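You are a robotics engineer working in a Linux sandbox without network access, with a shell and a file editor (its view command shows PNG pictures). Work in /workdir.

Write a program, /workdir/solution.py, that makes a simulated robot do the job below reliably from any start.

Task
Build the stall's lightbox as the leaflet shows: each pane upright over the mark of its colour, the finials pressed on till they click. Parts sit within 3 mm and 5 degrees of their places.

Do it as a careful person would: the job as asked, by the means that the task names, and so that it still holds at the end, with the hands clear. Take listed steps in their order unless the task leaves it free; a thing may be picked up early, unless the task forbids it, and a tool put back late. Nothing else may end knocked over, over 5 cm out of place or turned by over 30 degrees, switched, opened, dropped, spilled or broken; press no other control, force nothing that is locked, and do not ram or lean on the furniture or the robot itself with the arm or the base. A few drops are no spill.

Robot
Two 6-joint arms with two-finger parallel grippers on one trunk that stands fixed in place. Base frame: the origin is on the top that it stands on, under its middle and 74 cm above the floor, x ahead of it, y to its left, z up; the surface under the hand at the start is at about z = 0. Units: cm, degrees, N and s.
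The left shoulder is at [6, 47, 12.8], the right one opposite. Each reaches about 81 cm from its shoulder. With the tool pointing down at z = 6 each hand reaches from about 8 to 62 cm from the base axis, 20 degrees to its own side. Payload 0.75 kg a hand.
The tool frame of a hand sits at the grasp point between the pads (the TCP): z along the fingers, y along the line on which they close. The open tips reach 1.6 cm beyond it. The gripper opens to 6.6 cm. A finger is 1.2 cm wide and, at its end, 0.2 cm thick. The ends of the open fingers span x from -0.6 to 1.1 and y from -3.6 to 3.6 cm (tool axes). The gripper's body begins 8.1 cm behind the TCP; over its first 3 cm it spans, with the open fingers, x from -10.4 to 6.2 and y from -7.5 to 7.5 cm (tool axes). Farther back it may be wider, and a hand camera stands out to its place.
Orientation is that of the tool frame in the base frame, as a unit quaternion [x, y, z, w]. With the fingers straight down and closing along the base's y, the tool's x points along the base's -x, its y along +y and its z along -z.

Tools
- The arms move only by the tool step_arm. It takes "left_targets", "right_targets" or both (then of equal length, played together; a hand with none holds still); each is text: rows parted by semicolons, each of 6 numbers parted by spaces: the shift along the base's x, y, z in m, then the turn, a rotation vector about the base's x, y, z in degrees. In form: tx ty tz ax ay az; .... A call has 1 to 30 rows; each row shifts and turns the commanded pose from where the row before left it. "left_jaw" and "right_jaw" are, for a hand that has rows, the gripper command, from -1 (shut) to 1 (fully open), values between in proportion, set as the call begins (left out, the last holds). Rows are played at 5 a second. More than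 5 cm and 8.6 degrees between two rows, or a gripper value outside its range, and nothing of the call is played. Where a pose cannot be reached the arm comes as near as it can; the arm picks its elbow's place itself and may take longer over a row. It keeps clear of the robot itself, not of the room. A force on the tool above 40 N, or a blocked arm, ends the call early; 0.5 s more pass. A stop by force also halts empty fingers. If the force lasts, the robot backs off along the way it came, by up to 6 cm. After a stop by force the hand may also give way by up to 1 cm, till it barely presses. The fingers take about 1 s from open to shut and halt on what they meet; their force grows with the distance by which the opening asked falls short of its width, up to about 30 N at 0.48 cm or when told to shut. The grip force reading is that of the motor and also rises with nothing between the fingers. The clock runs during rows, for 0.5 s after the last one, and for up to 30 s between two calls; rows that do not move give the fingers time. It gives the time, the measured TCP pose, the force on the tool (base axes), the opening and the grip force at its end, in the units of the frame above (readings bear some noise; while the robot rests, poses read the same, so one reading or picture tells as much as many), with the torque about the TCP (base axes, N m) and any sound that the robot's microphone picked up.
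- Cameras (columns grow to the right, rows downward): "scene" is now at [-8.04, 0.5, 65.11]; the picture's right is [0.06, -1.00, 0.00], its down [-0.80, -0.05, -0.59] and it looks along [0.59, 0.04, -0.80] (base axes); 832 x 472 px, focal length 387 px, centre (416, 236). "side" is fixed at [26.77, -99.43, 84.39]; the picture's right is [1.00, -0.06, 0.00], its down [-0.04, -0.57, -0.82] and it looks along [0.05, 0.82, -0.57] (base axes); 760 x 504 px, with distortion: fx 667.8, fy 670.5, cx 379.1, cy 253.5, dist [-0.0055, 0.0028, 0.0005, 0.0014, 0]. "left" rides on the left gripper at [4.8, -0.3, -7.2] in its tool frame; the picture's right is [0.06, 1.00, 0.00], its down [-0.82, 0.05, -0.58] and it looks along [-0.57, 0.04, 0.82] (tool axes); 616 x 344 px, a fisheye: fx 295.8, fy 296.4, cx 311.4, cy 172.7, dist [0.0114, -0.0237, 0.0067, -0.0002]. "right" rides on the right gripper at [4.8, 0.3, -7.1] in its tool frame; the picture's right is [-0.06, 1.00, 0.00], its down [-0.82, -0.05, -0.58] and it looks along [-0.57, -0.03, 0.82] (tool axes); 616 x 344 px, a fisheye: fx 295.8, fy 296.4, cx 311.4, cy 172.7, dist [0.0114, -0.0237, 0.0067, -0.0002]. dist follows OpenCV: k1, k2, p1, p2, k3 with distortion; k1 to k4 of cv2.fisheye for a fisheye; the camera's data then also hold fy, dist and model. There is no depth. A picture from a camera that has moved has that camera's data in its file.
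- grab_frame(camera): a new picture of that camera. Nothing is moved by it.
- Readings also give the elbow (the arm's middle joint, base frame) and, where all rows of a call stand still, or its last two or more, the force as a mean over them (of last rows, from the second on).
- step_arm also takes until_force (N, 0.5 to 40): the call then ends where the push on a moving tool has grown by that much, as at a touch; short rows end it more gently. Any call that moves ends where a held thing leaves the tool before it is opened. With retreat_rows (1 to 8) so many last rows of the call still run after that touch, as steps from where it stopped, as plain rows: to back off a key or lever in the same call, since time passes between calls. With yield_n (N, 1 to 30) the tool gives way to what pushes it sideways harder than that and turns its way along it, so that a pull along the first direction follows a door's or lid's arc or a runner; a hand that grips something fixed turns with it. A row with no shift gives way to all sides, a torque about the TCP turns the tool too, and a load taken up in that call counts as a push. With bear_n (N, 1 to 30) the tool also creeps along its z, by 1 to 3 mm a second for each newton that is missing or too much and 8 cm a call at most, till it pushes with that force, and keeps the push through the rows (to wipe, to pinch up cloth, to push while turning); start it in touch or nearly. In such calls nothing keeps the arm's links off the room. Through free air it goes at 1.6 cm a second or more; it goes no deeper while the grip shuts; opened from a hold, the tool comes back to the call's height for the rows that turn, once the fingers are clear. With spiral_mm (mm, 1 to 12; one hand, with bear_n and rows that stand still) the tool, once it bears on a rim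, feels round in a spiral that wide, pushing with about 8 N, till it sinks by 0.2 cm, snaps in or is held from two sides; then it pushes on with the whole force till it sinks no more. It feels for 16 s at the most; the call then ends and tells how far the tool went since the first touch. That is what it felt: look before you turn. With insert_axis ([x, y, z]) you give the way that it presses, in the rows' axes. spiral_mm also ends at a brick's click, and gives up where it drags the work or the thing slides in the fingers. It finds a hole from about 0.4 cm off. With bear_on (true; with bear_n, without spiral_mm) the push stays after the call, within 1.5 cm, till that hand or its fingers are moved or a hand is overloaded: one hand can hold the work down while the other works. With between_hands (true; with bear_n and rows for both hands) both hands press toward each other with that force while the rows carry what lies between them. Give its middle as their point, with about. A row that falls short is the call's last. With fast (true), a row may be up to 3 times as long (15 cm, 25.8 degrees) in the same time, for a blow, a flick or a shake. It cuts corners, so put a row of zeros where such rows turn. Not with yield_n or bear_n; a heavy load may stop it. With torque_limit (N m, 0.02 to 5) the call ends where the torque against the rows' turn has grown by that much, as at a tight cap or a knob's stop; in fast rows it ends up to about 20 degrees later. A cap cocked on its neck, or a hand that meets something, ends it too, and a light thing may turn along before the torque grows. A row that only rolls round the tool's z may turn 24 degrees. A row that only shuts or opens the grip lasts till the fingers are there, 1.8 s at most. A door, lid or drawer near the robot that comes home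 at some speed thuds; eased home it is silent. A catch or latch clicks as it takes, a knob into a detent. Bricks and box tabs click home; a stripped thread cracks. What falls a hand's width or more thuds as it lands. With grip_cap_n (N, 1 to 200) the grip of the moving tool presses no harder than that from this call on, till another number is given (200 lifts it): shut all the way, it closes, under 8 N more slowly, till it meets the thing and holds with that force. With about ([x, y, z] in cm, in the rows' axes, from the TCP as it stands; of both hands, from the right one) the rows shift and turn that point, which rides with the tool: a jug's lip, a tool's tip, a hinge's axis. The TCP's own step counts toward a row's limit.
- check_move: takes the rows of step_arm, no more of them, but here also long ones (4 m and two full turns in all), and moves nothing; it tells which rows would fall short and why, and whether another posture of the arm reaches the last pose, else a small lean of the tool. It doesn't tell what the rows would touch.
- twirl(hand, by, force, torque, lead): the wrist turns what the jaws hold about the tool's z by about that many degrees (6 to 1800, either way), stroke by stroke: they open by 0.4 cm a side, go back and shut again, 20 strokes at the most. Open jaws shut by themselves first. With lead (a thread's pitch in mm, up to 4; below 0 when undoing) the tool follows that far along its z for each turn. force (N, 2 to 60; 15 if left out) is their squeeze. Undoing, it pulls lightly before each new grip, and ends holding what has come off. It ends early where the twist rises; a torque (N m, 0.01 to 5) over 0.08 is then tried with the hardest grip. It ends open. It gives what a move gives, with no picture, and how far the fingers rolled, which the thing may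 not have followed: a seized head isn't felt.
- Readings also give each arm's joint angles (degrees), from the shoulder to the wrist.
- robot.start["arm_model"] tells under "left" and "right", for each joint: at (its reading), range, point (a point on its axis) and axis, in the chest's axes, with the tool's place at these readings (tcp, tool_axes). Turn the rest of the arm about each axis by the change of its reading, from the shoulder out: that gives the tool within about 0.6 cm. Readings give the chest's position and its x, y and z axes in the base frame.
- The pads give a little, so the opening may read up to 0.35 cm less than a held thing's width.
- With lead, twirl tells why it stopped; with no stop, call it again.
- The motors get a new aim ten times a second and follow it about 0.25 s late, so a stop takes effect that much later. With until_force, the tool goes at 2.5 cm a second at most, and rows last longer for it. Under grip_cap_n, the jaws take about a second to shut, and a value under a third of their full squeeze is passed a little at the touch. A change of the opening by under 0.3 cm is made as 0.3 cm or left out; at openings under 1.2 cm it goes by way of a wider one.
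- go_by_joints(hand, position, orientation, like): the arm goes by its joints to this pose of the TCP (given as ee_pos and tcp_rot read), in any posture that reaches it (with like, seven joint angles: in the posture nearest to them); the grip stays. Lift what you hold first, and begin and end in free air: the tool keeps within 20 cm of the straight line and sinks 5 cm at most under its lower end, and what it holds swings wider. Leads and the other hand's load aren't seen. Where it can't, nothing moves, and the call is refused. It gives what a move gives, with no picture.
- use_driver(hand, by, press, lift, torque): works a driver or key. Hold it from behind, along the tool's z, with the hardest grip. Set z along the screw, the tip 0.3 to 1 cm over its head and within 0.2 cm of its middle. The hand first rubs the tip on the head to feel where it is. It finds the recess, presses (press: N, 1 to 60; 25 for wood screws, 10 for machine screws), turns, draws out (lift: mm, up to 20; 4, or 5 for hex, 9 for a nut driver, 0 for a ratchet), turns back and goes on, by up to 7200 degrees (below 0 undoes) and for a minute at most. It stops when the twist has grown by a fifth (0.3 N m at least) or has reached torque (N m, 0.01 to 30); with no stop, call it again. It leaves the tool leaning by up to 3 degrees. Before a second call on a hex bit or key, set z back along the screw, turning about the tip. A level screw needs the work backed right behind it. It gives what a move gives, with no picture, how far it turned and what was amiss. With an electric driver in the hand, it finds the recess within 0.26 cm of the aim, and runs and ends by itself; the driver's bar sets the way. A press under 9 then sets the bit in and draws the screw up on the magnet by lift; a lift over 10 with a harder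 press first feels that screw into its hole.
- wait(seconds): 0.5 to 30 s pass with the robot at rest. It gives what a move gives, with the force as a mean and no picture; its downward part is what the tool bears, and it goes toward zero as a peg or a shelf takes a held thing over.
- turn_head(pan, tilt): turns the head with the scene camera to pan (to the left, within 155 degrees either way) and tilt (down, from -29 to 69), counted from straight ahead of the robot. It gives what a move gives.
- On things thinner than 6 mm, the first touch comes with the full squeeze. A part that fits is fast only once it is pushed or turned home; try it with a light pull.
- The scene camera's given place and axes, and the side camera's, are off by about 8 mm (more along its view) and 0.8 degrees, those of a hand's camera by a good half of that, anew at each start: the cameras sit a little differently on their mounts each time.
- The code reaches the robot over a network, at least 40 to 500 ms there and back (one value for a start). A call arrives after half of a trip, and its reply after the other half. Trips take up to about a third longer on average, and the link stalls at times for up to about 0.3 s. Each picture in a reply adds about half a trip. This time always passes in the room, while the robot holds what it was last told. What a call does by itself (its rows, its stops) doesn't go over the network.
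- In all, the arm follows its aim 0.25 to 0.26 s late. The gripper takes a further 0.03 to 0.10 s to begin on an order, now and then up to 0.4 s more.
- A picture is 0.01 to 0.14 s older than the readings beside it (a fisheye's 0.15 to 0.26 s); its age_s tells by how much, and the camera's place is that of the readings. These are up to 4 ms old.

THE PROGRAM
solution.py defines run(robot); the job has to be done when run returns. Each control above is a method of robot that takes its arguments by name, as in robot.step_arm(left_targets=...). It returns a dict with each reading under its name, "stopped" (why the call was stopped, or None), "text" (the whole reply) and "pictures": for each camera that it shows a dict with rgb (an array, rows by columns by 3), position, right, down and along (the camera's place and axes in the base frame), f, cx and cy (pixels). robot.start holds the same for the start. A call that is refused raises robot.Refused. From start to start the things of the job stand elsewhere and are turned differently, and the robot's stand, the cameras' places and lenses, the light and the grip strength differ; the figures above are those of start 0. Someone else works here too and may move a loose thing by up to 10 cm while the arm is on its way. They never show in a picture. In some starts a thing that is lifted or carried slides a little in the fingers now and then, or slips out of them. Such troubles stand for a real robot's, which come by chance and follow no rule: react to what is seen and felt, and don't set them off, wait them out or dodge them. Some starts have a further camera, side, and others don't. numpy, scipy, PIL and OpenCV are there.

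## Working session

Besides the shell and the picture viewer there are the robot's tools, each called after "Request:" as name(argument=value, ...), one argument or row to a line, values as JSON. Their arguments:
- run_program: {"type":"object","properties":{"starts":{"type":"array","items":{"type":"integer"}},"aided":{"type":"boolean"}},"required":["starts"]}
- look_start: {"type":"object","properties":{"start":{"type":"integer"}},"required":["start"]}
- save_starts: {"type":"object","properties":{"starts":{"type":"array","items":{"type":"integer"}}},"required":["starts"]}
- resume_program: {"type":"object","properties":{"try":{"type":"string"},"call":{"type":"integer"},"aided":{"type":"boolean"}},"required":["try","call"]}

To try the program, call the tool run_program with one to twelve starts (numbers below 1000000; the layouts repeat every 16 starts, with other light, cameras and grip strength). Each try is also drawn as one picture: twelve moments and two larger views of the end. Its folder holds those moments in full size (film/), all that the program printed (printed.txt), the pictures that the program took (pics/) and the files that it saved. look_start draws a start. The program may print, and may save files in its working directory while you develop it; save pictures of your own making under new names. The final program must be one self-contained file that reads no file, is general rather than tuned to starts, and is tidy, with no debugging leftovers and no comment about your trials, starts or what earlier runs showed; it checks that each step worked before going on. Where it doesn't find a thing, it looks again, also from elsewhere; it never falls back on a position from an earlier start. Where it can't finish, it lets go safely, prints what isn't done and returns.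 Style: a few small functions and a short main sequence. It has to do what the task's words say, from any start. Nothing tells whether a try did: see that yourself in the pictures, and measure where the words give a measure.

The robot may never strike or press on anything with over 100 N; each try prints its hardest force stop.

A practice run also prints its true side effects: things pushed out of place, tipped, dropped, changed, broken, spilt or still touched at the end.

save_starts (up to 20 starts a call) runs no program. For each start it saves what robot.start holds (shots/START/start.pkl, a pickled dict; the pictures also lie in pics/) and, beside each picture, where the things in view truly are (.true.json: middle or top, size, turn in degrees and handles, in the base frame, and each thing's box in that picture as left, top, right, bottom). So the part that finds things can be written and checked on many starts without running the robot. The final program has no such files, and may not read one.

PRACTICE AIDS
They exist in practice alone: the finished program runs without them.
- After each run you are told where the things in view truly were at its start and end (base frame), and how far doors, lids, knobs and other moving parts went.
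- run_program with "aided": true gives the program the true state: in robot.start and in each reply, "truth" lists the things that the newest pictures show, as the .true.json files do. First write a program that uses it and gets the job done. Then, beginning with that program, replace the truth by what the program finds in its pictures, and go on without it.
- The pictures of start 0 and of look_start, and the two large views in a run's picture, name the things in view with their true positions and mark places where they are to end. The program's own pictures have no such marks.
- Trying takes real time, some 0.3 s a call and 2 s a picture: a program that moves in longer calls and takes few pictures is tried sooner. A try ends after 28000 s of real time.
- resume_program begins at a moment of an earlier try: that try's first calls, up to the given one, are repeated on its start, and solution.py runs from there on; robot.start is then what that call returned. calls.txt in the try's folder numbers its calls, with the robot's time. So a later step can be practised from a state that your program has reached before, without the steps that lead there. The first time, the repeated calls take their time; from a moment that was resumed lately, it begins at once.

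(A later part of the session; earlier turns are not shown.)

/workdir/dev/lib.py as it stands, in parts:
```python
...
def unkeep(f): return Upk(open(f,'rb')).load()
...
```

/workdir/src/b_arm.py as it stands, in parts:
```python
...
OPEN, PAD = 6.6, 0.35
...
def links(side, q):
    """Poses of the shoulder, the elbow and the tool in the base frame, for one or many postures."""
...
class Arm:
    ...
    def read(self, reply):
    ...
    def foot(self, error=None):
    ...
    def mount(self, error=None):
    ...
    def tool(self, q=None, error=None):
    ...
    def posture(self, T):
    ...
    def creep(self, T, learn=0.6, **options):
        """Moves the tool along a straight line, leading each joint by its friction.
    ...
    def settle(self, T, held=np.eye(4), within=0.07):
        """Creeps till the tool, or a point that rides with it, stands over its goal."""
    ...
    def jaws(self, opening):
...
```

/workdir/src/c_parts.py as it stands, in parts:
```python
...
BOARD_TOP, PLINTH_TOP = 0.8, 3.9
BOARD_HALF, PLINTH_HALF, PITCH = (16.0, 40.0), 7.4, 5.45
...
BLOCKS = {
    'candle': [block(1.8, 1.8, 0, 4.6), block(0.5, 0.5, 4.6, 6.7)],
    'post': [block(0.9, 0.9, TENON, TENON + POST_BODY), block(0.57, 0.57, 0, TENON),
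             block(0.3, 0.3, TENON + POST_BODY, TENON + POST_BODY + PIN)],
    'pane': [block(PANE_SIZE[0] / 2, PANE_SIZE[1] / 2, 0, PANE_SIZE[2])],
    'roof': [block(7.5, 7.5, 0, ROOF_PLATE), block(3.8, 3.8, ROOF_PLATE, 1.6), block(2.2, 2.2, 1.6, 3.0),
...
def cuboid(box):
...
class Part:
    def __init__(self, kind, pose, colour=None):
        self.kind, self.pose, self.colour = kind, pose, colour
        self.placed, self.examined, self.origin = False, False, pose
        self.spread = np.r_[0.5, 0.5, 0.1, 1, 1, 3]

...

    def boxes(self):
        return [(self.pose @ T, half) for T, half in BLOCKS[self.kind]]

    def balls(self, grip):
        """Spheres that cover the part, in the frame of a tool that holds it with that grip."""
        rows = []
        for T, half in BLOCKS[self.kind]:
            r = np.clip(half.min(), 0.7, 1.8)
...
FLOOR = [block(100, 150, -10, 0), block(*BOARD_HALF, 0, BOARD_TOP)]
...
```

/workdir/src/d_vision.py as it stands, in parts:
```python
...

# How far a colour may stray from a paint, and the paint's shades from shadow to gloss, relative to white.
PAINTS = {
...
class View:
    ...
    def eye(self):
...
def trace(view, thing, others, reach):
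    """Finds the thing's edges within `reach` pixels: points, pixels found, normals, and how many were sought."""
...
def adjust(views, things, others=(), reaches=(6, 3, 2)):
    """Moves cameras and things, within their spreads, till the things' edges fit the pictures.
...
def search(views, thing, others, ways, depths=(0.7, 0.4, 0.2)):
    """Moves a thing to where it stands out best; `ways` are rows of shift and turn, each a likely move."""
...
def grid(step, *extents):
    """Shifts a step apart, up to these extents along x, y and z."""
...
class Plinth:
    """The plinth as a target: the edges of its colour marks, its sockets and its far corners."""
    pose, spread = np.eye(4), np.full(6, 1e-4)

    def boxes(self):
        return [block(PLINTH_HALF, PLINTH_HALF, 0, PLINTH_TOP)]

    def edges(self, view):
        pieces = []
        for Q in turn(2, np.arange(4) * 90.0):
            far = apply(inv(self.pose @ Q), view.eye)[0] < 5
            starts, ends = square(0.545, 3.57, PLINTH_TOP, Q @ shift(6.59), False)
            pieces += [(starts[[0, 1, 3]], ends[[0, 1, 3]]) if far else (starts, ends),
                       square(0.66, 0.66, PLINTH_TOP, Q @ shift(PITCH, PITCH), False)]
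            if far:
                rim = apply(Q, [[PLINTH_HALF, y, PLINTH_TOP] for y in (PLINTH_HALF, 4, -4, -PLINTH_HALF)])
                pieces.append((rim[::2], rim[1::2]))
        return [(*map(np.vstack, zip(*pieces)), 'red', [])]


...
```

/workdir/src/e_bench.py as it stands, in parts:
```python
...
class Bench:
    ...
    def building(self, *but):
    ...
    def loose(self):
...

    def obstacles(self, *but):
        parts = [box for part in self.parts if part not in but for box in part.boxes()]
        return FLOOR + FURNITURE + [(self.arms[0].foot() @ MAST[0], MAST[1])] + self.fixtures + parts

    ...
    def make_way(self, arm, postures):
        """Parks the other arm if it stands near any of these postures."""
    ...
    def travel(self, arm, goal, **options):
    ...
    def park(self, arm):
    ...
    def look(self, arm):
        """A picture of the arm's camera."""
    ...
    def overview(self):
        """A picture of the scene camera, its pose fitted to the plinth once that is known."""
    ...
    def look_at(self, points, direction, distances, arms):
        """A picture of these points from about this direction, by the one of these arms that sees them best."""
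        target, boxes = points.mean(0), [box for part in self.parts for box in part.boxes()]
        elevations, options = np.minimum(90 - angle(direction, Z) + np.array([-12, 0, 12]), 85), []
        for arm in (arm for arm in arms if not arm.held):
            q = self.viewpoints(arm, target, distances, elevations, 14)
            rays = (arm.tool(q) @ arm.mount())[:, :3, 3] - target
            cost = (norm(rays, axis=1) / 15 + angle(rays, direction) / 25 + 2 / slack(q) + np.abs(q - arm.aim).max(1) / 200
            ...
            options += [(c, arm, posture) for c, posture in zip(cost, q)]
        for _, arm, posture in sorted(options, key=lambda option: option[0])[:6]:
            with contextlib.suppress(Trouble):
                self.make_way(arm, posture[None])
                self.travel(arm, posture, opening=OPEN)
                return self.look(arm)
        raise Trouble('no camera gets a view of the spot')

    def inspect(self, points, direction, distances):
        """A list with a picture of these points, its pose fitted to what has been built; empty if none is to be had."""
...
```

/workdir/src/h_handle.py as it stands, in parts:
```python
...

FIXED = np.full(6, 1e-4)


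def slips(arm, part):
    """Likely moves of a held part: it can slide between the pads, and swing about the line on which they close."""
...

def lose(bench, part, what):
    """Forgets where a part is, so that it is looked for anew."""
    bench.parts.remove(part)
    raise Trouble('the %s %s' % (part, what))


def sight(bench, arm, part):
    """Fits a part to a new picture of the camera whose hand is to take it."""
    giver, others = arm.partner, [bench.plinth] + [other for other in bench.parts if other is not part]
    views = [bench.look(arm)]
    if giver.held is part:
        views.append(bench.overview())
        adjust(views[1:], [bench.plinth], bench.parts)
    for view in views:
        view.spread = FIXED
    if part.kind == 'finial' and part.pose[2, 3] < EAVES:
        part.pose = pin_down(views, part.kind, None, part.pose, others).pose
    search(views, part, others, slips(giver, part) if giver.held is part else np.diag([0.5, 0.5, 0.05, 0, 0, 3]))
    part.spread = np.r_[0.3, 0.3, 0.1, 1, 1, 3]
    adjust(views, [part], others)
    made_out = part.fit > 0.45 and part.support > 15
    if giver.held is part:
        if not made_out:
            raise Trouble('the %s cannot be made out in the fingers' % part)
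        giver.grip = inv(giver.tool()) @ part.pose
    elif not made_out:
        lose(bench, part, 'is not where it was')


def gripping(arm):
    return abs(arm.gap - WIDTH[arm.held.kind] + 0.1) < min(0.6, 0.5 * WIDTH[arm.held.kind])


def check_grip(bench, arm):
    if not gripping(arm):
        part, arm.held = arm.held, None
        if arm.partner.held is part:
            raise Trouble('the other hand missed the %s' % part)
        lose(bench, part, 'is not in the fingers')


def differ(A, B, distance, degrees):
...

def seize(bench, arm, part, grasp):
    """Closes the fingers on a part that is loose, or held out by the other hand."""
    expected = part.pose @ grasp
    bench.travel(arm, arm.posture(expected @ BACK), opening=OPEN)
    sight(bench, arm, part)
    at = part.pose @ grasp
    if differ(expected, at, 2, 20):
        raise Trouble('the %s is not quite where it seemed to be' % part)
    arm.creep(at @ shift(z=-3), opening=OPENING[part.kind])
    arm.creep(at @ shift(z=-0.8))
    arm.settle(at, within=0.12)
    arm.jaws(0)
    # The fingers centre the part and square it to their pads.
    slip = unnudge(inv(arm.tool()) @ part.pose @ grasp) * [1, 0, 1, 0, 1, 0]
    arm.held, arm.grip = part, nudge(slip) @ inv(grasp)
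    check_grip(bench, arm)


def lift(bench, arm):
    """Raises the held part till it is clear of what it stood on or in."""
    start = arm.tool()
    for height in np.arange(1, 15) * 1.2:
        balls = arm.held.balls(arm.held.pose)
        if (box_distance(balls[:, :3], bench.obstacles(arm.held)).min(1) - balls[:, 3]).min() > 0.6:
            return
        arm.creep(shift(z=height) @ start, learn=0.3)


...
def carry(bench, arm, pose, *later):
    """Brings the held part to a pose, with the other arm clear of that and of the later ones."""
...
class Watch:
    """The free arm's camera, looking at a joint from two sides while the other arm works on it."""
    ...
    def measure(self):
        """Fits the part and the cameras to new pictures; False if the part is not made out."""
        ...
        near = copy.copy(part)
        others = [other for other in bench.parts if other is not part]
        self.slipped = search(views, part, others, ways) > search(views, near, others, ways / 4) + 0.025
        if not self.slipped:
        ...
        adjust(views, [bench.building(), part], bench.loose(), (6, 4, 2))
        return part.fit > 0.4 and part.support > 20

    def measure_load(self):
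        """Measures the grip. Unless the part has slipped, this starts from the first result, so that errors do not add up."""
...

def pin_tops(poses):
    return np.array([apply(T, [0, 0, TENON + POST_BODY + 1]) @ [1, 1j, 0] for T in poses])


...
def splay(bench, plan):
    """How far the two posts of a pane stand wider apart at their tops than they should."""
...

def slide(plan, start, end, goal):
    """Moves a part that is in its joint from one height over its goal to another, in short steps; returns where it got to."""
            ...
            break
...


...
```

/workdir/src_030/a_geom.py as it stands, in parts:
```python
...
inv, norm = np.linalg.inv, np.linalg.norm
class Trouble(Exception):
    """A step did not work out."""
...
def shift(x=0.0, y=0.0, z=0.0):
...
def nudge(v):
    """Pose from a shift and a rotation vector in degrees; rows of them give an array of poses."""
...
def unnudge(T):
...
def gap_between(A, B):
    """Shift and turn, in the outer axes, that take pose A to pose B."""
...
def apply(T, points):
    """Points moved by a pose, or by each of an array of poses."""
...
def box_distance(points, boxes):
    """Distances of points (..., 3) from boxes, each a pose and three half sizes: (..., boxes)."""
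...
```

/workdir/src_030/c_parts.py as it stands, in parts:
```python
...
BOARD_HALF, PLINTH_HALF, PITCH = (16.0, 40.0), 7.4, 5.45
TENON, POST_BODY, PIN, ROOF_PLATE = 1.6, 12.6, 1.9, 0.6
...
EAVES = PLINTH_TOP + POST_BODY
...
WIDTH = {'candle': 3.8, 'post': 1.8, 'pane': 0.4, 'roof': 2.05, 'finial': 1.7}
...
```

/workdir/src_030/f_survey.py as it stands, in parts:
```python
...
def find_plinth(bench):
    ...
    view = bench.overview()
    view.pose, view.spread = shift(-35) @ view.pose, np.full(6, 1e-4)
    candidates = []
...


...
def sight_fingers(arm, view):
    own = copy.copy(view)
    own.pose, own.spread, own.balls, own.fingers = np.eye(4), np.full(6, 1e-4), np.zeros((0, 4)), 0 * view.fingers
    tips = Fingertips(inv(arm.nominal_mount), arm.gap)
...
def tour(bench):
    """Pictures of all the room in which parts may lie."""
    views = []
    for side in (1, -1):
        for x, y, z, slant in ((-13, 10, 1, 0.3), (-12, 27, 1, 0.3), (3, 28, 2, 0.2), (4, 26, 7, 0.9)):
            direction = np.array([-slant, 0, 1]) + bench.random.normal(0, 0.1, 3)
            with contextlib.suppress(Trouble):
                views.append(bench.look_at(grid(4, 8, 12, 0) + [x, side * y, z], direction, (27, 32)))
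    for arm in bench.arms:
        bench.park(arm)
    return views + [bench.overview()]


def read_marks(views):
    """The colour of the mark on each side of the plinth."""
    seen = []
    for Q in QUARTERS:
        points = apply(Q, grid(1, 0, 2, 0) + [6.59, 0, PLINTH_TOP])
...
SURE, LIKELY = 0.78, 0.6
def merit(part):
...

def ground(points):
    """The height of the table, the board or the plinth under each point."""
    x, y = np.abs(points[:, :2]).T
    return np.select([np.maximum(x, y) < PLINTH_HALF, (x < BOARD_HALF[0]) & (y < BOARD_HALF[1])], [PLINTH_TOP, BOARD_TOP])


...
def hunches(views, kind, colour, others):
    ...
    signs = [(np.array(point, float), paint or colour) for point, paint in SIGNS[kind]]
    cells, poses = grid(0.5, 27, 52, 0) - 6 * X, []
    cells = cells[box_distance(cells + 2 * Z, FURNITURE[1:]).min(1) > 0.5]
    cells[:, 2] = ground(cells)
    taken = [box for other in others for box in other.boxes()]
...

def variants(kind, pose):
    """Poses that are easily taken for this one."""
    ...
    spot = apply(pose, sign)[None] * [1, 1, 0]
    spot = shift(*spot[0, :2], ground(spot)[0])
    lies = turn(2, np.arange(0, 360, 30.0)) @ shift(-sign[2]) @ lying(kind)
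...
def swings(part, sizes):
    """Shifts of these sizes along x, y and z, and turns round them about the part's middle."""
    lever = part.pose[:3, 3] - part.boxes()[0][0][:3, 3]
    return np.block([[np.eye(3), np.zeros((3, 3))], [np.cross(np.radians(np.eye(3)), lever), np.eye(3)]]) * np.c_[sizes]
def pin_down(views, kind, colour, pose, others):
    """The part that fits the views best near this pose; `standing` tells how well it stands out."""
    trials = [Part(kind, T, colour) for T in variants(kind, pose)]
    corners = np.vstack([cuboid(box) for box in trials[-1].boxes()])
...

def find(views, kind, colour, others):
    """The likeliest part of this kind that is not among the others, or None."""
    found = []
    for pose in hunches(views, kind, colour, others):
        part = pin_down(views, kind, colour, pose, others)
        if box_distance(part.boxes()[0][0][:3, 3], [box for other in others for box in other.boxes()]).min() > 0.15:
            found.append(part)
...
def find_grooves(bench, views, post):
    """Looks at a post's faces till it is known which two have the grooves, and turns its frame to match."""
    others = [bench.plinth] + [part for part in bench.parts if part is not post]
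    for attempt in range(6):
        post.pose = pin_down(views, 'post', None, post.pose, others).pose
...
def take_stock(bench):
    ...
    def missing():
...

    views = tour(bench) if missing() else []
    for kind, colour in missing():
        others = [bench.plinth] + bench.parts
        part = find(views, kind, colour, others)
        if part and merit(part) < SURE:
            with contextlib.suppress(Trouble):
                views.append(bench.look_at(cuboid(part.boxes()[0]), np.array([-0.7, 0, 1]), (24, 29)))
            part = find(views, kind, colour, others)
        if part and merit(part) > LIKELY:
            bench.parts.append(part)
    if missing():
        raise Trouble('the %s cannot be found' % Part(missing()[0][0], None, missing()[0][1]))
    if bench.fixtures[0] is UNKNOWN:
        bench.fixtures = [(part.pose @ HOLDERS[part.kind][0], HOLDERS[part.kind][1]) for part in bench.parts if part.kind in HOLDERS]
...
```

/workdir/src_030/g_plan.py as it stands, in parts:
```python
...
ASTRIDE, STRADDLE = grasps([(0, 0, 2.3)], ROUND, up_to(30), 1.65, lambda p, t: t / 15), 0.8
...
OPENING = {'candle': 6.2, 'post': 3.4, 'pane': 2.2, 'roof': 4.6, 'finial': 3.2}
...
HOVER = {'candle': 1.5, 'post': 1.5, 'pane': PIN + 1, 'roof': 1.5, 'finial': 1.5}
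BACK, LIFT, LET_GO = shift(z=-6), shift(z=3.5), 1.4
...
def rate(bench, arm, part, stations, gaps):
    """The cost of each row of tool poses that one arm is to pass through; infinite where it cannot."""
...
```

```bash
cd /workdir && for s in 49 52 57; do echo == $s; grep "finial\|pressed\|heard" runs/030_start$s/printed.txt | grep -v "found" | cut -c1-170 | head -42; done
```

```text
== 49
JOB #589 finial [-10.94 -23.6    1.66] right    cost 2.3 z 1.6 tilt +50 az 90 early 0 t=1324 cpu 1
 [61] #592 seize finial true [-12.4 -24.2   1.6] yaw -72 tilt 89 | est-true [ 0.33 -0.28 -0.01] yaw -163.6 tilt 87.9 fit 0.81/25 moved [ 0.1   0.05 -0.04 -0.09  0.14  0.3
 [62] #605 measure_load finial true [ 5.3 -5.7 20.8] yaw 174 tilt 3 | est-true [ 0.18 -0.14  0.06] yaw 89.0 tilt 1.9 fit 0.55/42 moved [ 0.03 -0.08  0.19 -0.76 -0.13  0.1
 [63] #612 measure_load finial true [ 5.6 -5.5 19.9] yaw 175 tilt 1 | est-true [ 0.14 -0.44 -0.01] yaw 89.1 tilt 1.0 fit 0.58/42 moved [-0.07 -0.25 -0.02 -0.88  0.8  -0.7
 [64] #622 measure_load finial true [ 5.6 -5.4 19.2] yaw 176 tilt 1 | est-true [ 0.31 -0.28 -0.02] yaw 90.7 tilt 1.4 fit 0.34/25 moved [ 0.12 -0.17 -0.02  0.52  0.12 -0.0
 [65] #626 measure_load finial true [ 5.6 -5.5 19. ] yaw 176 tilt 1 | est-true [0.54 0.13 0.18] yaw 90.4 tilt 2.7 fit 0.45/37 moved [ 0.23 -0.07  0.18  0.2   0.54 -0.18]
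 [66] #633 measure_load finial true [ 5.1 -5.7 19.8] yaw 175 tilt 3 | est-true [ 0.33 -0.29 -0.08] yaw 89.9 tilt 3.6 fit 0.35/25 moved [-0.04 -0.18  0.02 -0.96 -0.8  -0.1
 [67] #637 measure_load finial true [ 5.  -5.7 19.7] yaw 175 tilt 3 | est-true [ 0.49 -0.25 -0.27] yaw 90.3 tilt 2.1 fit 0.49/36 moved [ 0.1  -0.18  0.01 -1.4  -0.28  0.1
 [68] #644 measure_load finial true [ 5.5 -5.4 20.7] yaw 175 tilt 1 | est-true [ 0.39 -0.27  0.01] yaw 89.6 tilt 0.4 fit 0.56/42 moved [ 0.09 -0.1   0.13 -1.41 -0.16 -0.5
 [69] #651 measure_load finial true [ 5.6 -5.4 20.1] yaw 175 tilt 1 | est-true [ 0.33 -0.38 -0.05] yaw 89.7 tilt 0.4 fit 0.65/47 moved [-0.06 -0.17 -0.08  0.28 -0.14  0.0
 [70] #659 measure_load finial true [ 5.5 -5.5 18.8] yaw 175 tilt 1 | est-true [ 0.28 -0.33  0.  ] yaw 89.4 tilt 0.5 fit 0.33/21 moved [-0.11 -0.19 -0.02  0.15 -0.7   0.0
 [71] #663 measure_load finial true [ 5.5 -5.5 18.7] yaw 175 tilt 1 | est-true [ 0.47  0.38 -0.  ] yaw 89.2 tilt 7.2 fit 0.33/27 moved [-0.03 -0.16 -0.04  1.09  3.55  0.4
Setback: the finial cannot be made out in the fingers.
   in put_in/put_in/insert/enter/measure_load #663 [('left', 6.6, 'None'), ('right', 1.6, 'finial')]
JOB #666 finial [ 5.82 -5.72 19.73] right   held cost 1.3 z 1.8 tilt +51 az 110 early 0 t=1472 cpu 1
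 [72] #673 measure_load finial true [ 4.5 -5.2 20.7] yaw -166 tilt 2 | est-true [ 0.25 -0.06 -0.02] yaw 109.4 tilt 3.5 fit 0.58/39 moved [-0.03  0.01  0.1  -1.31 -0.86  0
 [73] #681 measure_load finial true [ 5.6 -5.5 20.2] yaw -165 tilt 1 | est-true [ 0.23 -0.17  0.03] yaw 109.7 tilt 1.6 fit 0.72/50 moved [-0.07 -0.13  0.09 -0.71  1.33  0
 [74] #689 measure_load finial true [ 5.4 -5.5 18.8] yaw -165 tilt 2 | est-true [ 0.14 -0.05 -0.17] yaw 109.8 tilt 0.3 fit 0.46/31 moved [-0.12 -0.03 -0.07 -0.39  0.75  0
 [75] #697 put_in finial true [ 5.5 -5.5 18.7] yaw -166 tilt 0 | est-true [ 0.37 -0.03 -0.15] yaw 110.3 tilt 1.2 fit 0.59/48 moved [ 0.06 -0.06 -0.03 -0.13  1.11  0.32]
 [76] #699 press finial true [ 5.5 -5.5 18.7] yaw -166 tilt 0 | est-true [ 0.11  0.21 -0.13] yaw 111.0 tilt 1.2 fit 0.81/21 moved [-0.05  0.08  0.   -0.37 -0.02  0.34]
   #707 t=1550  ['heard: snap']
   pressed right [-1.1 -2.  15.4] 1
DONE finial [ 0.14  0.15 -0.03 -0.53  1.13  1.05] (array([ 5.5, -5.5, 18.6]), -165.0, 0) t=1556
== 52
JOB #618 finial [-15.95 -27.83   1.65] right    cost 2.3 z 1.9 tilt -70 az 90 early 0 t=1216 cpu 1
 [64] #620 seize finial true [-16.  -26.7   1.6] yaw 175 tilt 89 | est-true [ 0.61 -0.09  0.07] yaw 82.9 tilt 88.7 fit 0.91/31 moved [-0.    0.01  0.01  0.13  0.    0.36]
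 [65] #632 measure_load finial true [ 5.1 -5.9 20.6] yaw -165 tilt 2 | est-true [ 0.18  0.11 -0.02] yaw 91.3 tilt 1.7 fit 0.59/47 moved [ 0.09  0.07 -0.01 -1.77  0.17  0.
 [66] #640 measure_load finial true [ 5.4 -5.5 19.8] yaw -166 tilt 2 | est-true [0.07 0.13 0.12] yaw 90.0 tilt 0.4 fit 0.60/47 moved [-0.12  0.04 -0.01 -2.62 -0.52  0.18]
 [67] #650 measure_load finial true [ 5.4 -5.5 18.7] yaw -166 tilt 2 | est-true [ 0.11 -0.15 -0.15] yaw 90.5 tilt 3.9 fit 0.54/36 moved [-0.19 -0.06  0.05  0.27  3.22  0.
 [68] #658 put_in finial true [ 5.5 -5.5 18.7] yaw -168 tilt 0 | est-true [-0.    0.    0.02] yaw 89.8 tilt 2.4 fit 0.62/63 moved [-0.04  0.02  0.05  1.89  1.47 -0.15]
 [69] #661 press finial true [ 5.5 -5.5 18.7] yaw -168 tilt 0 | est-true [-0.07  0.18  0.04] yaw 90.2 tilt 2.5 fit 0.31/9 moved [ 0.28 -0.12  0.02  0.01  0.21  0.09]
Setback: the finial is not where it was.
JOB #771 finial [-13.76 -14.05   1.69] right    cost 3.6 z 1.5 tilt -90 az 110 early 0 t=1518 cpu 1
 [70] #774 seize finial true [-13.9 -12.8   1.6] yaw -179 tilt 89 | est-true [ 0.27 -0.25 -0.01] yaw -50.0 tilt 91.0 fit 0.88/29 moved [-0.    0.04 -0.01 -0.09 -0.04  0.1
 [71] #786 measure_load finial true [ 5.  -5.7 21.4] yaw -155 tilt 2 | est-true [ 0.29  0.04 -0.23] yaw 111.0 tilt 3.6 fit 0.69/59 moved [ 0.16  0.11 -0.04 -1.71  0.27 -0
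   #791 t=1560  ['heard: snap']
 [72] #796 measure_load finial true [ 5.  -6.  21.2] yaw -152 tilt 3 | est-true [ 0.19 -0.07 -0.53] yaw 109.9 tilt 0.4 fit 0.51/43 moved [-0.03 -0.13 -0.23 -0.69  0.14 -0
 [73] #806 measure_load finial true [ 5.1 -6.3 21.2] yaw -143 tilt 6 | est-true [ 0.1  -0.04 -0.21] yaw 110.5 tilt 6.2 fit 0.62/45 moved [ 0.03  0.12  0.16 -0.93 -1.07 -0
 [74] #816 measure_load finial true [ 5.1 -6.4 21.2] yaw -143 tilt 3 | est-true [ 0.08  0.15 -0.31] yaw 109.8 tilt 4.4 fit 0.49/37 moved [ 0.08  0.1  -0.01 -0.51 -0.11 -0
 [75] #825 measure_load finial true [ 5.  -6.5 21.2] yaw -143 tilt 2 | est-true [ 0.09  0.21 -0.06] yaw 109.7 tilt 2.6 fit 0.58/42 moved [-0.04  0.13  0.14  0.85 -0.65  0
 [76] #834 measure_load finial true [ 5.2 -6.8 18.6] yaw -167 tilt 5 | est-true [ 0.31 -0.25  1.04] yaw 109.8 tilt 2.8 fit 0.27/22 moved [-0.06 -0.14  0.07 -0.19  1.03  0
 [77] #838 measure_load finial true [ 5.3 -7.4 20.8] yaw -146 tilt 18 | est-true [ 0.14  0.19 -0.06] yaw 109.7 tilt 11.2 fit 0.59/60 moved [-0.06 -0.26  0.11  1.96 -1.33 
Setback: the finial has shifted in the fingers.
   in put_in/put_in/insert/enter #838 [('left', 6.61, 'None'), ('right', 1.63, 'finial')]
== 57
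JOB #520 finial [ -6.54 -28.56   1.62] right    cost 2.2 z 1.4 tilt +60 az 90 early 0 t=1103 cpu 1
 [58] #522 seize finial true [ -7.  -30.    1.6] yaw -13 tilt 89 | est-true [ 0.2  -0.   -0.01] yaw -99.8 tilt 89.4 fit 1.00/32 moved [-0.01  0.07 -0.01  0.08 -0.03 -0.1 
 [59] #535 measure_load finial true [ 5.2 -6.  20.6] yaw 179 tilt 3 | est-true [ 0.25 -0.34 -0.02] yaw 91.1 tilt 3.4 fit 0.71/48 moved [ 0.12 -0.1   0.11 -0.85  0.22 -0.1
 [60] #542 measure_load finial true [ 5.6 -5.5 19.9] yaw 178 tilt 1 | est-true [ 0.2  -0.28 -0.02] yaw 90.0 tilt 1.5 fit 0.59/41 moved [ 0.07  0.01 -0.01 -0.24 -1.77 -0.0
 [61] #553 measure_load finial true [ 5.5 -5.5 18.7] yaw 178 tilt 2 | est-true [ 0.22 -0.13 -0.12] yaw 89.6 tilt 3.2 fit 0.50/30 moved [-0.05  0.14 -0.12  0.65  0.98 -0.0
 [62] #561 measure_load finial true [ 5.8 -6.  20.3] yaw 178 tilt 2 | est-true [ 0.22 -0.18 -0.08] yaw 89.5 tilt 2.9 fit 0.65/42 moved [ 0.08  0.02 -0.05  1.   -1.41 -0.0
 [63] #570 measure_load finial true [ 5.9 -5.8 20.6] yaw 178 tilt 2 | est-true [ 0.3  -0.4   0.02] yaw 89.5 tilt 3.3 fit 0.67/42 moved [ 0.16 -0.22  0.05  0.18 -0.91 -0.3
 [64] #578 measure_load finial true [ 5.6 -5.6 18.8] yaw 179 tilt 2 | est-true [ 0.19 -0.23 -0.07] yaw 90.1 tilt 1.3 fit 0.38/22 moved [-0.11  0.1  -0.12  0.74  0.74  0.0
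 [65] #583 measure_load finial true [ 5.6 -5.6 18.8] yaw 179 tilt 2 | est-true [ 0.27 -0.03 -0.18] yaw 89.8 tilt 1.9 fit 0.40/25 moved [ 0.07  0.05 -0.17  0.    0.91 -0.2
 [66] #591 measure_load finial true [ 5.8 -6.6 20.3] yaw 179 tilt 3 | est-true [ 0.11 -0.3  -0.19] yaw 89.9 tilt 0.5 fit 0.63/41 moved [ 0.07 -0.13 -0.05 -0.38  0.57  0.1
 [67] #599 measure_load finial true [ 5.8 -6.  20.3] yaw 179 tilt 3 | est-true [ 0.18 -0.21  0.1 ] yaw 90.0 tilt 1.2 fit 0.58/37 moved [ 0.06 -0.03  0.11 -1.03 -0.74  0.0
 [68] #606 measure_load finial true [ 5.9 -5.7 20.6] yaw 179 tilt 1 | est-true [ 0.2  -0.11  0.02] yaw 88.9 tilt 1.7 fit 0.67/45 moved [ 0.14 -0.03  0.03 -1.7  -0.98 -0.8
 [69] #612 measure_load finial true [ 5.7 -5.8 18.8] yaw 179 tilt 2 | est-true [ 0.21  0.3  -0.18] yaw 89.4 tilt 2.8 fit 0.38/26 moved [-0.07  0.24 -0.13 -0.06  2.78 -0.1
 [70] #617 measure_load finial true [ 5.7 -5.7 18.8] yaw 179 tilt 2 | est-true [ 0.11  0.1  -0.22] yaw 89.6 tilt 2.3 fit 0.42/29 moved [-0.02 -0.05 -0.09  0.03  1.52  0.2
 [71] #626 measure_load finial true [ 5.9 -6.7 20.3] yaw 179 tilt 3 | est-true [ 0.19 -0.28 -0.07] yaw 89.6 tilt 0.9 fit 0.56/37 moved [ 0.19 -0.19  0.05 -0.09 -1.05 -0.0
 [72] #637 measure_load finial true [ 6.2 -6.2 20.5] yaw 179 tilt 2 | est-true [ 0.26 -0.3  -0.03] yaw 89.1 tilt 0.9 fit 0.56/36 moved [ 0.21 -0.2   0.03 -1.12 -0.64 -0.3
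 [73] #645 measure_load finial true [ 5.8 -6.  20.5] yaw 180 tilt 2 | est-true [ 0.15 -0.27 -0.23] yaw 90.7 tilt 2.4 fit 0.58/39 moved [ 0.03 -0.16 -0.06 -0.25  2.46  0.6
 [74] #655 measure_load finial true [ 6.  -6.4 18.8] yaw 179 tilt 3 | est-true [-0.04 -0.09  0.01] yaw 89.7 tilt 1.1 fit 0.64/44 moved [-0.05 -0.11  0.03  0.11 -1.32 -0.2
 [75] #664 put_in finial true [ 6.  -6.6 18.6] yaw 179 tilt 0 | est-true [-0.03 -0.25 -0.11] yaw 89.5 tilt 1.6 fit 0.71/57 moved [-0.02 -0.2  -0.12  0.07  0.61 -0.22]
 [76] #667 press finial true [ 6.  -6.6 18.6] yaw 179 tilt 0 | est-true [ 0.22 -0.14 -0.1 ] yaw 89.5 tilt 1.5 fit 0.39/11 moved [ 0.02 -0.   -0.01 -0.12 -0.04 -0.05]
Setback: the finial is not where it was.
JOB #709 finial [-14.13 -26.92   1.71] right    cost 2.6 z 1.9 tilt -70 az 110 early 0 t=1460 cpu 1
 [77] #711 seize finial true [-13.9 -25.9   1.6] yaw 164 tilt 89 | est-true [ 0.3  -0.07  0.09] yaw 123.0 tilt 89.4 fit 1.00/32 moved [-0.06 -0.02 -0.    0.14 -0.01 -0.26
 [78] #724 measure_load finial true [ 4.7 -5.4 20.6] yaw -166 tilt 1 | est-true [ 0.22  0.05 -0.06] yaw 109.0 tilt 1.7 fit 0.44/34 moved [0.04 0.19 0.   0.63 0.33 0.23]
   #726 t=1503  ['heard: thud']
 [79] #732 measure_load finial true [ 6.3 -6.5 20.3] yaw -165 tilt 0 | est-true [0.35 0.02 0.09] yaw 109.8 tilt 0.5 fit 0.56/43 moved [ 0.15 -0.13  0.07 -0.18 -0.07  0.04
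 [80] #738 measure_load finial true [ 6.3 -6.5 18.7] yaw -165 tilt 1 | est-true [0.32 0.32 0.03] yaw 110.2 tilt 3.4 fit 0.46/32 moved [ 0.05  0.13  0.05 -1.83  2.85  0.16
 [81] #747 put_in finial true [ 6.  -6.6 18.6] yaw -165 tilt 0 | est-true [ 0.18  0.22 -0.01] yaw 109.7 tilt 2.0 fit 0.65/60 moved [-0.02  0.07  0.07  0.22  1.86 -0.23]
 [82] #750 press finial true [ 6.  -6.6 18.6] yaw -165 tilt 0 | est-true [ 0.1   0.14 -0.01] yaw 109.6 tilt 1.9 fit 0.64/16 moved [ 0.02 -0.06 -0.    0.13 -0.12  0.06]
   pressed right [-0.8 -4.2 36.5] 0
Setback: no hand can bring a finial to its place.
Setback: no hand can bring a finial to its place.
Setback: no hand can bring a finial to its place.
Setback: no hand can bring a finial to its place.
Setback: no hand can bring a finial to its place.
Setback: no hand can bring a finial to its place.
Setback: no hand can bring a finial to its place.
Setback: no hand can bring a finial to its place.
Gave up: a finial could not be put in
```

```bash
cd /workdir && cat > dev/t42.py <<'E'
exec(open('/workdir/dev/lib.py').read())
A=[];F=[];seen=set()
for f in sorted(glob.glob('/workdir/runs/030_start*/v*.pkl'))[::2]:
    b=unkeep(f)[0]
    for a in b.arms:
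        if a.held: continue
        T=links(a.side,a.q)[2]
        J=np.array([gap_between(T,links(a.side,a.q+0.01*e)[2])/0.01 for e in np.eye(6)]).T   # cm/deg, deg/deg
        J[:3]*=0.01*180/np.pi
        A.append(inv(J.T)[:3]*np.radians(a.aim-a.q)); F.append(a.force)
A=np.array(A);F=np.array(F)
w=np.ones(F.size)
for i in range(8):
    k=np.linalg.lstsq(A.reshape(-1,6)*w[:,None],F.ravel()*w,rcond=None)[0]; r=F.ravel()-A.reshape(-1,6)@k; w=1/np.sqrt(1+(r/0.5)**2)
print(len(F),k,'resid',np.median(abs(r)),'F',np.median(abs(F)))
E
timeout 500 python3 dev/t42.py
```

```text
273 [-6.11 -4.4  -1.24  0.21  5.6   0.22] resid 0.7519193662840182 F 0.8
```

```bash
cd /workdir && sed -n 745,765p runs/030_start57/calls.txt | cut -c1-400; sed -n 700,710p runs/030_start49/calls.txt | cut -c1-300
```

```text
745 1540.3 s step_arm
746 1540.6 s grab_frame
747 1540.9 s grab_frame
748 1548.2 s step_arm
749 1550.1 s step_arm
750 1550.4 s grab_frame
751 1552.8 s step_arm
752 1554.2 s step_arm
753 1555.3 s step_arm
754 1556.8 s step_arm
755 1558.4 s step_arm
756 1559.7 s step_arm
757 1561.1 s step_arm
758 1562.4 s step_arm
759 1563.7 s step_arm
760 1565.1 s step_arm
761 1566.4 s step_arm
762 1567.7 s step_arm
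763 1570.0 s step_arm
764 1571.6 s step_arm
765 1573.6 s step_arm
700 1539.9 s step_arm
701 1541.5 s step_arm
702 1542.7 s step_arm
703 1544.2 s step_arm
704 1545.8 s step_arm
705 1547.2 s step_arm
706 1548.6 s step_arm
707 1550.0 s step_arm
708 1551.3 s step_arm
709 1553.0 s step_arm
710 1555.7 s step_arm
```

```bash
cd /workdir && python3 - <<'E'
def sub(p, *pairs):
    s=open(p).read()
    for a,b in zip(pairs[::2],pairs[1::2]):
        assert s.count(a)==1,(p,a,s.count(a))
        s=s.replace(a,b)
    open(p,'w').write(s)

sub('src/c_parts.py',
"        self.placed, self.examined, self.origin = False, False, pose\n",
"        self.placed, self.examined, self.origin, self.tries = None, False, pose, 0\n",
"""    def boxes(self):
        return [(self.pose @ T, half) for T, half in BLOCKS[self.kind]]
""",
"""    def boxes(self):
        return [(self.pose @ T, half) for T, half in BLOCKS[self.kind]]

    @property
    def middle(self):
        return self.boxes()[0][0][:3, 3]
""")
sub('src/d_vision.py',
"    pose, spread = np.eye(4), np.full(6, 1e-4)\n",
"    pose, spread, placed = np.eye(4), FIXED, True\n",
"# How far a colour may stray","FIXED = np.full(6, 1e-4)\n# How far a colour may stray")
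sub('src/f_survey.py',
"shift(-35) @ view.pose, np.full(6, 1e-4)","shift(-35) @ view.pose, FIXED",
"np.eye(4), np.full(6, 1e-4), np.zeros","np.eye(4), FIXED, np.zeros",
"""            with contextlib.suppress(Trouble):
                views.append(bench.look_at(grid(4, 8, 12, 0) + [x, side * y, z], direction, (27, 32)))
    for arm in bench.arms:
        bench.park(arm)
    return views + [bench.overview()]
""",
"""            views += bench.inspect(grid(4, 8, 12, 0) + [x, side * y, z], direction, (27, 32))
    for arm in bench.arms:
        bench.park(arm)
    scene = bench.overview()
    adjust([scene], [bench.building()], bench.loose())
    return views + [scene]


def retrace(bench):
    \"\"\"Pictures of where the parts that were lost were last seen, and of the ground there.\"\"\"
    views = []
    for part, aside in itertools.product(bench.lost, (-0.5, 0.5)):
        below = grid(4, 8, 8, 0) + part.middle * [1, 1, 0] + 2 * Z
        views += bench.inspect(np.vstack([below, cuboid(part.boxes()[0])]), np.array([-0.4, aside, 1]), (25, 30))
    return views
""",
'''def ground(points):
    """The height of the table, the board or the plinth under each point."""
    x, y = np.abs(points[:, :2]).T
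    return np.select([np.maximum(x, y) < PLINTH_HALF, (x < BOARD_HALF[0]) & (y < BOARD_HALF[1])], [PLINTH_TOP, BOARD_TOP])
''',
'''def ground(points, others):
    """The height of the table, the board, the plinth or the lightbox's roof at each point."""
    slabs = FLOOR + [box for other in others if other.placed for box in other.boxes() if box[1][0] > 7]
    return np.max([(np.abs(points - T[:3, 3]) < half)[:, :2].all(1) * (T[2, 3] + half[2]) for T, half in slabs], axis=0)
''',
"grid(0.5, 27, 52, 0) - 6 * X, []","grid(0.5, 32, 52, 0) - 11 * X, []",
"ground(cells)","ground(cells, others)",
"def variants(kind, pose):","def variants(kind, pose, others):",
"ground(spot)[0]","ground(spot, others)[0]",
"variants(kind, pose)]","variants(kind, pose, others)]",
"part.pose[:3, 3] - part.boxes()[0][0][:3, 3]","part.pose[:3, 3] - part.middle",
"box_distance(part.boxes()[0][0][:3, 3], ","box_distance(part.middle, ",
"""        with contextlib.suppress(Trouble):
            views.append(bench.look_at(apply(face, grid(1, 0, 0, 4) + [1, 0, 10]), face[:3, :3] @ [1, aside, 0.8], (17, 21, 25)))
""",
"""        views += bench.inspect(apply(face, grid(1, 0, 0, 4) + [1, 0, 10]), face[:3, :3] @ [1, aside, 0.8], (17, 21, 25))
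""",
"""    views = tour(bench) if missing() else []
    for kind, colour in missing():
        others = [bench.plinth] + bench.parts
        part = find(views, kind, colour, others)
        if part and merit(part) < SURE:
            with contextlib.suppress(Trouble):
                views.append(bench.look_at(cuboid(part.boxes()[0]), np.array([-0.7, 0, 1]), (24, 29)))
            part = find(views, kind, colour, others)
        if part and merit(part) > LIKELY:
            bench.parts.append(part)
    if missing():
        raise Trouble('the %s cannot be found' % Part(missing()[0][0], None, missing()[0][1]))
""",
"""    views = []
    for look_round, enough in ((retrace, SURE), (tour, LIKELY)):
        views += look_round(bench) if missing() else []
        for kind, colour in missing() if views else []:
            others = [bench.plinth] + bench.parts
            part = find(views, kind, colour, others)
            if part and merit(part) < SURE:
                views += bench.inspect(cuboid(part.boxes()[0]), np.array([-0.7, 0, 1]), (24, 29))
                part = find(views, kind, colour, others)
            if part and merit(part) > enough:
                bench.parts.append(part)
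    if missing():
        raise Trouble('the %s cannot be found' % Part(missing()[0][0], None, missing()[0][1]))
    bench.lost = []
""")
E
diff src_030/e_bench.py src/e_bench.py | head -80
```

```text
15c15
<         self.plinth, self.parts, self.posts, self.fixtures = Plinth(), [], {}, [UNKNOWN]
---
>         self.plinth, self.parts, self.lost, self.fixtures = Plinth(), [], [], [UNKNOWN]
23a24,29
>     def building(self, *but):
>         return Building([part for part in self.parts if part.placed and part not in but])
> 
>     def loose(self):
>         return [part for part in self.parts if not part.placed]
> 
32a39,41
>         if len(postures) > 60:
>             return np.concatenate([self.room(arm, postures[k:k + 60], boxes, gap, load, balls, margin)
>                                    for k in range(0, len(postures), 60)])
55a65,66
>             if slack(way).min() < min(slack(a), slack(b), 0) - 0.5:
>                 return False
125,126c136
<         building = Building([part for part in self.parts if part.placed])
<         loose = [part for part in self.parts if not part.placed]
---
>         building, loose = self.building(), self.loose()
155,156c165,166
<     def look_at(self, points, direction, distances=(20, 26, 32)):
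<         """A picture of these points from about this direction, by the free hand that sees them best."""
---
>     def look_at(self, points, direction, distances, arms):
>         """A picture of these points from about this direction, by the one of these arms that sees them best."""
158,160c168,170
<         elevation, options = 90 - angle(direction, Z), []
<         for arm in (arm for arm in self.arms if not arm.held):
<             q = self.viewpoints(arm, target, distances, np.minimum(elevation + np.array([-12, 0, 12]), 85), 14)
---
>         elevations, options = np.minimum(90 - angle(direction, Z) + np.array([-12, 0, 12]), 85), []
>         for arm in (arm for arm in arms if not arm.held):
>             q = self.viewpoints(arm, target, distances, elevations, 14)
166c176
<             try:
---
>             with contextlib.suppress(Trouble):
169,174c179
<             except Trouble:
<                 continue
<             view = self.look(arm)
<             self.align(view)
<             adjust([view], [self.plinth], self.parts)
<             return view
---
>                 return self.look(arm)
175a181,190
> 
>     def inspect(self, points, direction, distances):
>         """A list with a picture of these points, its pose fitted to what has been built; empty if none is to be had."""
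>         try:
>             view = self.look_at(points, direction, distances, self.arms)
>         except Trouble:
>             return []
>         self.align(view)
>         adjust([view], [self.building()], self.loose())
>         return [view]
```

```bash
cd /workdir && cat > dev/sub.py <<'E'
def sub(p, *pairs):
    s=open(p).read()
    for a,b in zip(pairs[::2],pairs[1::2]):
        assert s.count(a)==1,(p,a,s.count(a))
        s=s.replace(a,b)
    open(p,'w').write(s)
def between(p,a,b,new):
    s=open(p).read(); assert s.count(a)==1,(a,s.count(a)); i=s.index(a); j=s.index(b,i) if b else len(s)
    open(p,'w').write(s[:i]+new+s[j:])
E
python3 - <<'E'
exec(open('/workdir/dev/sub.py').read())
sub('src/f_survey.py',
"""    scene = bench.overview()
    adjust([scene], [bench.building()], bench.loose())
    return views + [scene]
""","""    return views + [bench.overview()]
""",
'''def find(views, kind, colour, others):
    """The likeliest part of this kind that is not among the others, or None."""
    found = []
''','''def find(bench, views, kind, colour):
    """The likeliest part of this kind that is not yet known, or None."""
    others = bench.others(None)
    found = [pin_down(views, kind, colour, part.pose, others) for part in bench.lost if (part.kind, part.colour) == (kind, colour)]
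''',
"""            others = [bench.plinth] + bench.parts
            part = find(views, kind, colour, others)
""","""            part = find(bench, views, kind, colour)
""",
"                part = find(views, kind, colour, others)\n","                part = find(bench, views, kind, colour)\n",
"    others = [bench.plinth] + [part for part in bench.parts if part is not post]\n","    others = bench.others(post)\n")
sub('src/e_bench.py',
"    def obstacles(self, *but):","""    def others(self, but):
        return [self.plinth] + [part for part in self.parts if part is not but]

    def obstacles(self, *but):""")

p='src/h_handle.py'
sub(p,"FIXED = np.full(6, 1e-4)\n\n\n","")
between(p,"def lose(","def gripping(",'''def lose(bench, part, what):
    """Forgets where a part is, so that it is looked for anew."""
    bench.parts.remove(part)
    bench.lost.append(part)
    raise Trouble('the %s %s' % (part, what))


def made_out(part):
    """Whether enough of a part's outline was found. Over the roof, the lower half of a finial mirrors its red."""
    return part.support > 12 and part.fit > (0.25 if part.kind == 'finial' and part.pose[2, 3] > EAVES else 0.4)


def glance(bench, arm, part, grasp):
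    """A list with a picture of the part from aside, to go with the one taken along the fingers."""
    if arm.partner.held is part:
        view = bench.overview()
        adjust([view], [bench.building()], bench.loose())
        view.spread = FIXED
        return [view]
    closing, camera = (part.pose @ grasp)[:3, 1], (arm.tool() @ arm.mount())[:3, 3]
    side = np.sign(closing @ (arm.foot()[:3, 3] + camera - 2 * part.middle))
    try:
        return [bench.look_at(cuboid(part.boxes()[0]), Z + 0.7 * side * closing, (17, 21, 25), [arm])]
    except Trouble:
        return []


def sight(bench, arm, part, aside=()):
    """Fits a part to a new picture of the hand that is to take it, and to those from aside; False if it is not made out."""
    view, others, before = bench.look(arm), bench.others(part), part.pose
    view.spread, views = FIXED, [*aside, view]
    if aside and part.kind == 'finial':
        part.pose = pin_down(views, part.kind, None, part.pose, others).pose
    search(views, part, others, slips(arm.partner, part) if arm.partner.held is part else np.diag([0.5, 0.5, 0.05, 0, 0, 3]))
    part.spread = np.r_[0.3, 0.3, 0.1, 1, 1, 3]
    adjust(views, [part], others, (8, 4, 2))
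    found, _, _, sought = trace(view, part, others, 2)
    if made_out(part) and len(found) >= 0.2 * sought:
        return True
    part.pose = before
    return False


''')
between(p,"def seize(","def lift(",'''def seize(bench, arm, part, grasp):
    """Closes the fingers on a part that is loose, or held out by the other hand."""
    expected, giver = part.pose @ grasp, arm.partner
    aside = glance(bench, arm, part, grasp)
    bench.travel(arm, arm.posture(expected @ BACK), opening=OPEN)
    if not sight(bench, arm, part, aside):
        if giver.held is part:
            raise Trouble('the %s cannot be made out in the fingers' % part)
        lose(bench, part, 'is not where it was')
    if giver.held is part:
        giver.grip = inv(giver.tool()) @ part.pose
    at = part.pose @ grasp
    if differ(expected, at, 2, 20):
        raise Trouble('the %s is not quite where it seemed to be' % part)
    arm.at_work = True
    arm.creep(at @ shift(z=-3), opening=OPENING[part.kind])
    arm.creep(at @ shift(z=-0.8))
    arm.settle(at, within=0.12)
    arm.jaws(0)
    # The fingers centre the part and square it to their pads.
    slip = unnudge(inv(arm.tool()) @ part.pose @ grasp) * [1, 0, 1, 0, 1, 0]
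    arm.held, arm.grip, part.tries = part, nudge(slip) @ inv(grasp), 0
    check_grip(bench, arm)


''')
sub(p,"""    return abs(arm.gap - WIDTH[arm.held.kind] + 0.1) < min(0.6, 0.5 * WIDTH[arm.held.kind])""",
"""    width = WIDTH[arm.held.kind]
    return max(width - 0.7, width / 4) < arm.gap < width + 0.5""",
"        others = [other for other in bench.parts if other is not part]\n        self.slipped","        others = bench.others(part)\n        self.slipped",
"        return part.fit > 0.4 and part.support > 20\n","        return made_out(part)\n")
between(p,"def pin_tops(","def slide(",'''def splay(bench, plan, views):
    """How far the two posts of a pane stand wider apart at their tops than they should."""
    posts = sorted((part for part in bench.parts if part.kind == 'post'), key=lambda post: norm(post.middle - plan.part.middle))[:2]
    leaning, width = [copy.copy(post) for post in posts], plan.goal[:3, 1]
    rest = bench.building(*posts)
    for post in leaning:
        post.pose, post.spread = post.pose @ shift(z=0), np.r_[0.05, 0.05, 0.02, 1.5, 1.5, 1]
    adjust(views, [rest] + leaning, bench.loose(), (6, 4, 2))
    a, b = (apply(post.pose, (TENON + POST_BODY) * Z) @ width for post in leaning)
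    return abs(a - b) - 2 * PITCH


def enter(bench, plan, watch):
    """Touches down lightly, a little elsewhere each time, till the part sinks into its joint."""
    arm, hover, misses = plan.arm, HOVER[plan.part.kind], 0
    mouth = shift(z=plan.place.entry) @ plan.goal
    for _ in range(16):
        watch.measure_load()
        off = gap_between(mouth, arm.held.pose)
        distance, degrees = (0.75, 12) if plan.part.kind == 'finial' and off[2] < -0.35 else (0.5, 3.5)
        near = norm(off[:2]) < distance and norm(off[3:5]) < degrees
        if near and off[2] < -0.35:
            return
        if differ(plan.grasp, inv(arm.grip), 1, 15):
            raise Trouble('the %s has shifted in the fingers' % plan.part)
        if off[2] < (0.2 if near else hover - 0.8):
            arm.creep(shift(z=(0.4 if near else hover - 0.5) - off[2]) @ arm.tool(), learn=0)
        if not near or off[2] > 1:
            arm.settle(shift(z=hover - 0.6) @ mouth @ inv(arm.grip), arm.grip, 0.15)
            arm.creep(shift(z=0.5) @ mouth @ inv(arm.grip))
            continue
        aside = 0.05 * np.sqrt(max(misses - 1, 0)) * np.array([np.cos(2.4 * misses), np.sin(2.4 * misses)])
        over = shift(*aside, 0.25) @ mouth @ inv(arm.grip)
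        arm.settle(over, arm.grip)
        arm.creep(shift(z=-0.95) @ over, learn=0)
        if arm.tool()[2, 3] > over[2, 3] - 0.5:
            arm.creep(shift(z=0.7) @ arm.tool(), learn=0)
        misses += 1
    raise Trouble('the %s does not go in' % plan.part)


''')
between(p,"def slide(",None,'''def slide(plan, start, end):
    """Moves a part that is in its joint from one height over its goal to another, in short steps; returns where it got to."""
    for height in np.linspace(start, end, int(abs(end - start) / 1.1) + 2)[1:]:
        plan.arm.creep(shift(z=height) @ plan.goal @ inv(plan.arm.grip), learn=0.5 * (height > 0))
        reached = plan.part.pose[2, 3] - plan.goal[2, 3]
        if reached > height + 1.2:
            break
    return reached


def insert(bench, plan, watch):
    """Gets the part into its joint and down it; a pane that spreads its posts has missed a groove."""
    kind, entry = plan.part.kind, plan.place.entry
    for _ in range(4):
        enter(bench, plan, watch)
        height = slide(plan, entry - 0.7, 5) if kind == 'pane' else entry - 0.7
        if kind != 'pane' or splay(bench, plan, watch.views()) < 0.45:
            height = slide(plan, height, plan.early or (0.1 if kind == 'finial' else -0.3))
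            if height < plan.early + (0.9 if kind == 'pane' else 0.55):
                return
        slide(plan, height, entry + HOVER[kind])
    raise Trouble('the %s does not go down' % plan.part)


def bear_down(arm, clicks):
    """Pushes down harder and harder, keeping the tool over its spot, till there have been more clicks than these."""
    bias, spot = arm.bias, arm.tool()
    with contextlib.suppress(Trouble):
        for _ in range(24):
            if arm.clicks > clicks or arm.force[2] > 33:
                break
            arm.creep(shift(z=arm.tool()[2, 3] - spot[2, 3] - 0.55) @ spot, learn=0.8)
    arm.bias = bias
    with contextlib.suppress(Trouble):
        arm.creep(arm.tool(), learn=0)
    return arm.clicks > clicks


def press(bench, part):
    """Sets the nearly shut fingertips astride the point of a finial on its pin, and presses; True if it clicks."""
    grasp, cost = ASTRIDE
    at = part.pose @ grasp
    costs = [cost + rate(bench, arm, part, [at, shift(z=-0.5) @ at, at @ BACK], (STRADDLE, STRADDLE, OPEN))
             + bench.random.uniform(0, 0.5, len(at)) for arm in bench.arms]
    k, g = np.unravel_index(np.argmin(costs), np.shape(costs))
    arm, seen = bench.arms[k], copy.copy(part)
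    bench.make_way(arm, arm.posture(np.array([at[g], at[g] @ BACK])))
    bench.travel(arm, arm.posture(at[g] @ BACK), opening=OPEN)
    pose = part.pose
    sight(bench, arm, part)
    at, part.pose = shift(*apply(part.pose, 2.3 * Z) - apply(pose, 2.3 * Z)) @ at[g], pose
    arm.at_work, clicks = True, arm.clicks
    arm.creep(shift(z=1.8) @ at, opening=STRADDLE)
    arm.settle(shift(z=0.6) @ at)
    arm.creep(at, learn=0)
    return arm, bear_down(arm, clicks)


def let_go(arm):
    arm.held = None
    arm.creep(arm.tool(), learn=0)
    arm.jaws(min(OPEN, arm.gap + LET_GO))
    arm.at_work = False
    with contextlib.suppress(Trouble):
        arm.creep(arm.tool() @ BACK, learn=0)


def put_down(bench, arm, goal):
    part = arm.held
    carry(bench, arm, LIFT @ goal, goal)
    arm.creep(shift(z=0.7) @ goal @ inv(arm.grip))
    arm.creep(shift(z=-0.2) @ goal @ inv(arm.grip), learn=0)
    part.pose = goal
    let_go(arm)


def sits(plan):
    """Whether the part, as last seen, is in its place. A pane's grooves keep it there along its width."""
    off = unnudge(inv(plan.goal) @ plan.part.pose) * [1, plan.part.kind != 'pane', 1, 1, 1, 1]
    distance, degrees = (0.75, 12) if plan.part.kind == 'finial' else (0.5, 4.5)
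    return norm(off[:2]) < distance and off[2] < 0.45 and norm(off[3:5]) < degrees


def arrival(bench, plan):
    """The pose over the joint to which the part is carried, with as much room for a slip as the arm's reach allows."""
    poses = np.array([shift(z=plan.place.entry + HOVER[plan.part.kind] + more) @ plan.goal for more in (1.5, 0.7, 0)])
    costs = rate(bench, plan.arm, plan.part, [poses @ inv(plan.arm.grip)], [plan.arm.gap])
    return poses[np.argmax(np.isfinite(costs) | [False, False, True])]


def put_in(bench, plan):
    """Brings the held part into its place, and makes sure that it sits there."""
    arm, part, clicks = plan.arm, plan.part, plan.arm.clicks
    part.tries += 1
    carry(bench, arm, arrival(bench, plan), plan.goal)
    watch = Watch(bench, plan)
    insert(bench, plan, watch)
    if part.kind == 'finial':
        return fasten(bench, plan, watch, clicks)
    let_go(arm)
    part.pose = plan.goal
    if not (watch.measure() or watch.measure()):
        lose(bench, part, 'is not in its place')
    if not sits(plan):
        raise Trouble('the %s does not sit right' % part)
    part.pose, part.placed = plan.goal, plan.place


def fasten(bench, plan, watch, clicks):
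    """Presses a finial home: as it is held or, if it slides in that grip, from above."""
    arm, part = plan.arm, plan.part
    clicked = bear_down(arm, clicks)
    if not clicked:
        watch.measure_load()
        if not sits(plan):
            raise Trouble('the finial is not on its pin')
    for _ in range(4):
        part.pose, part.placed, arm.held = plan.goal, plan.place if clicked else None, None
        let_go(arm)
        if clicked:
            return
        arm, clicked = press(bench, part)
    raise Trouble('the finial does not click')
''')
E
```

```text
(no output)
```

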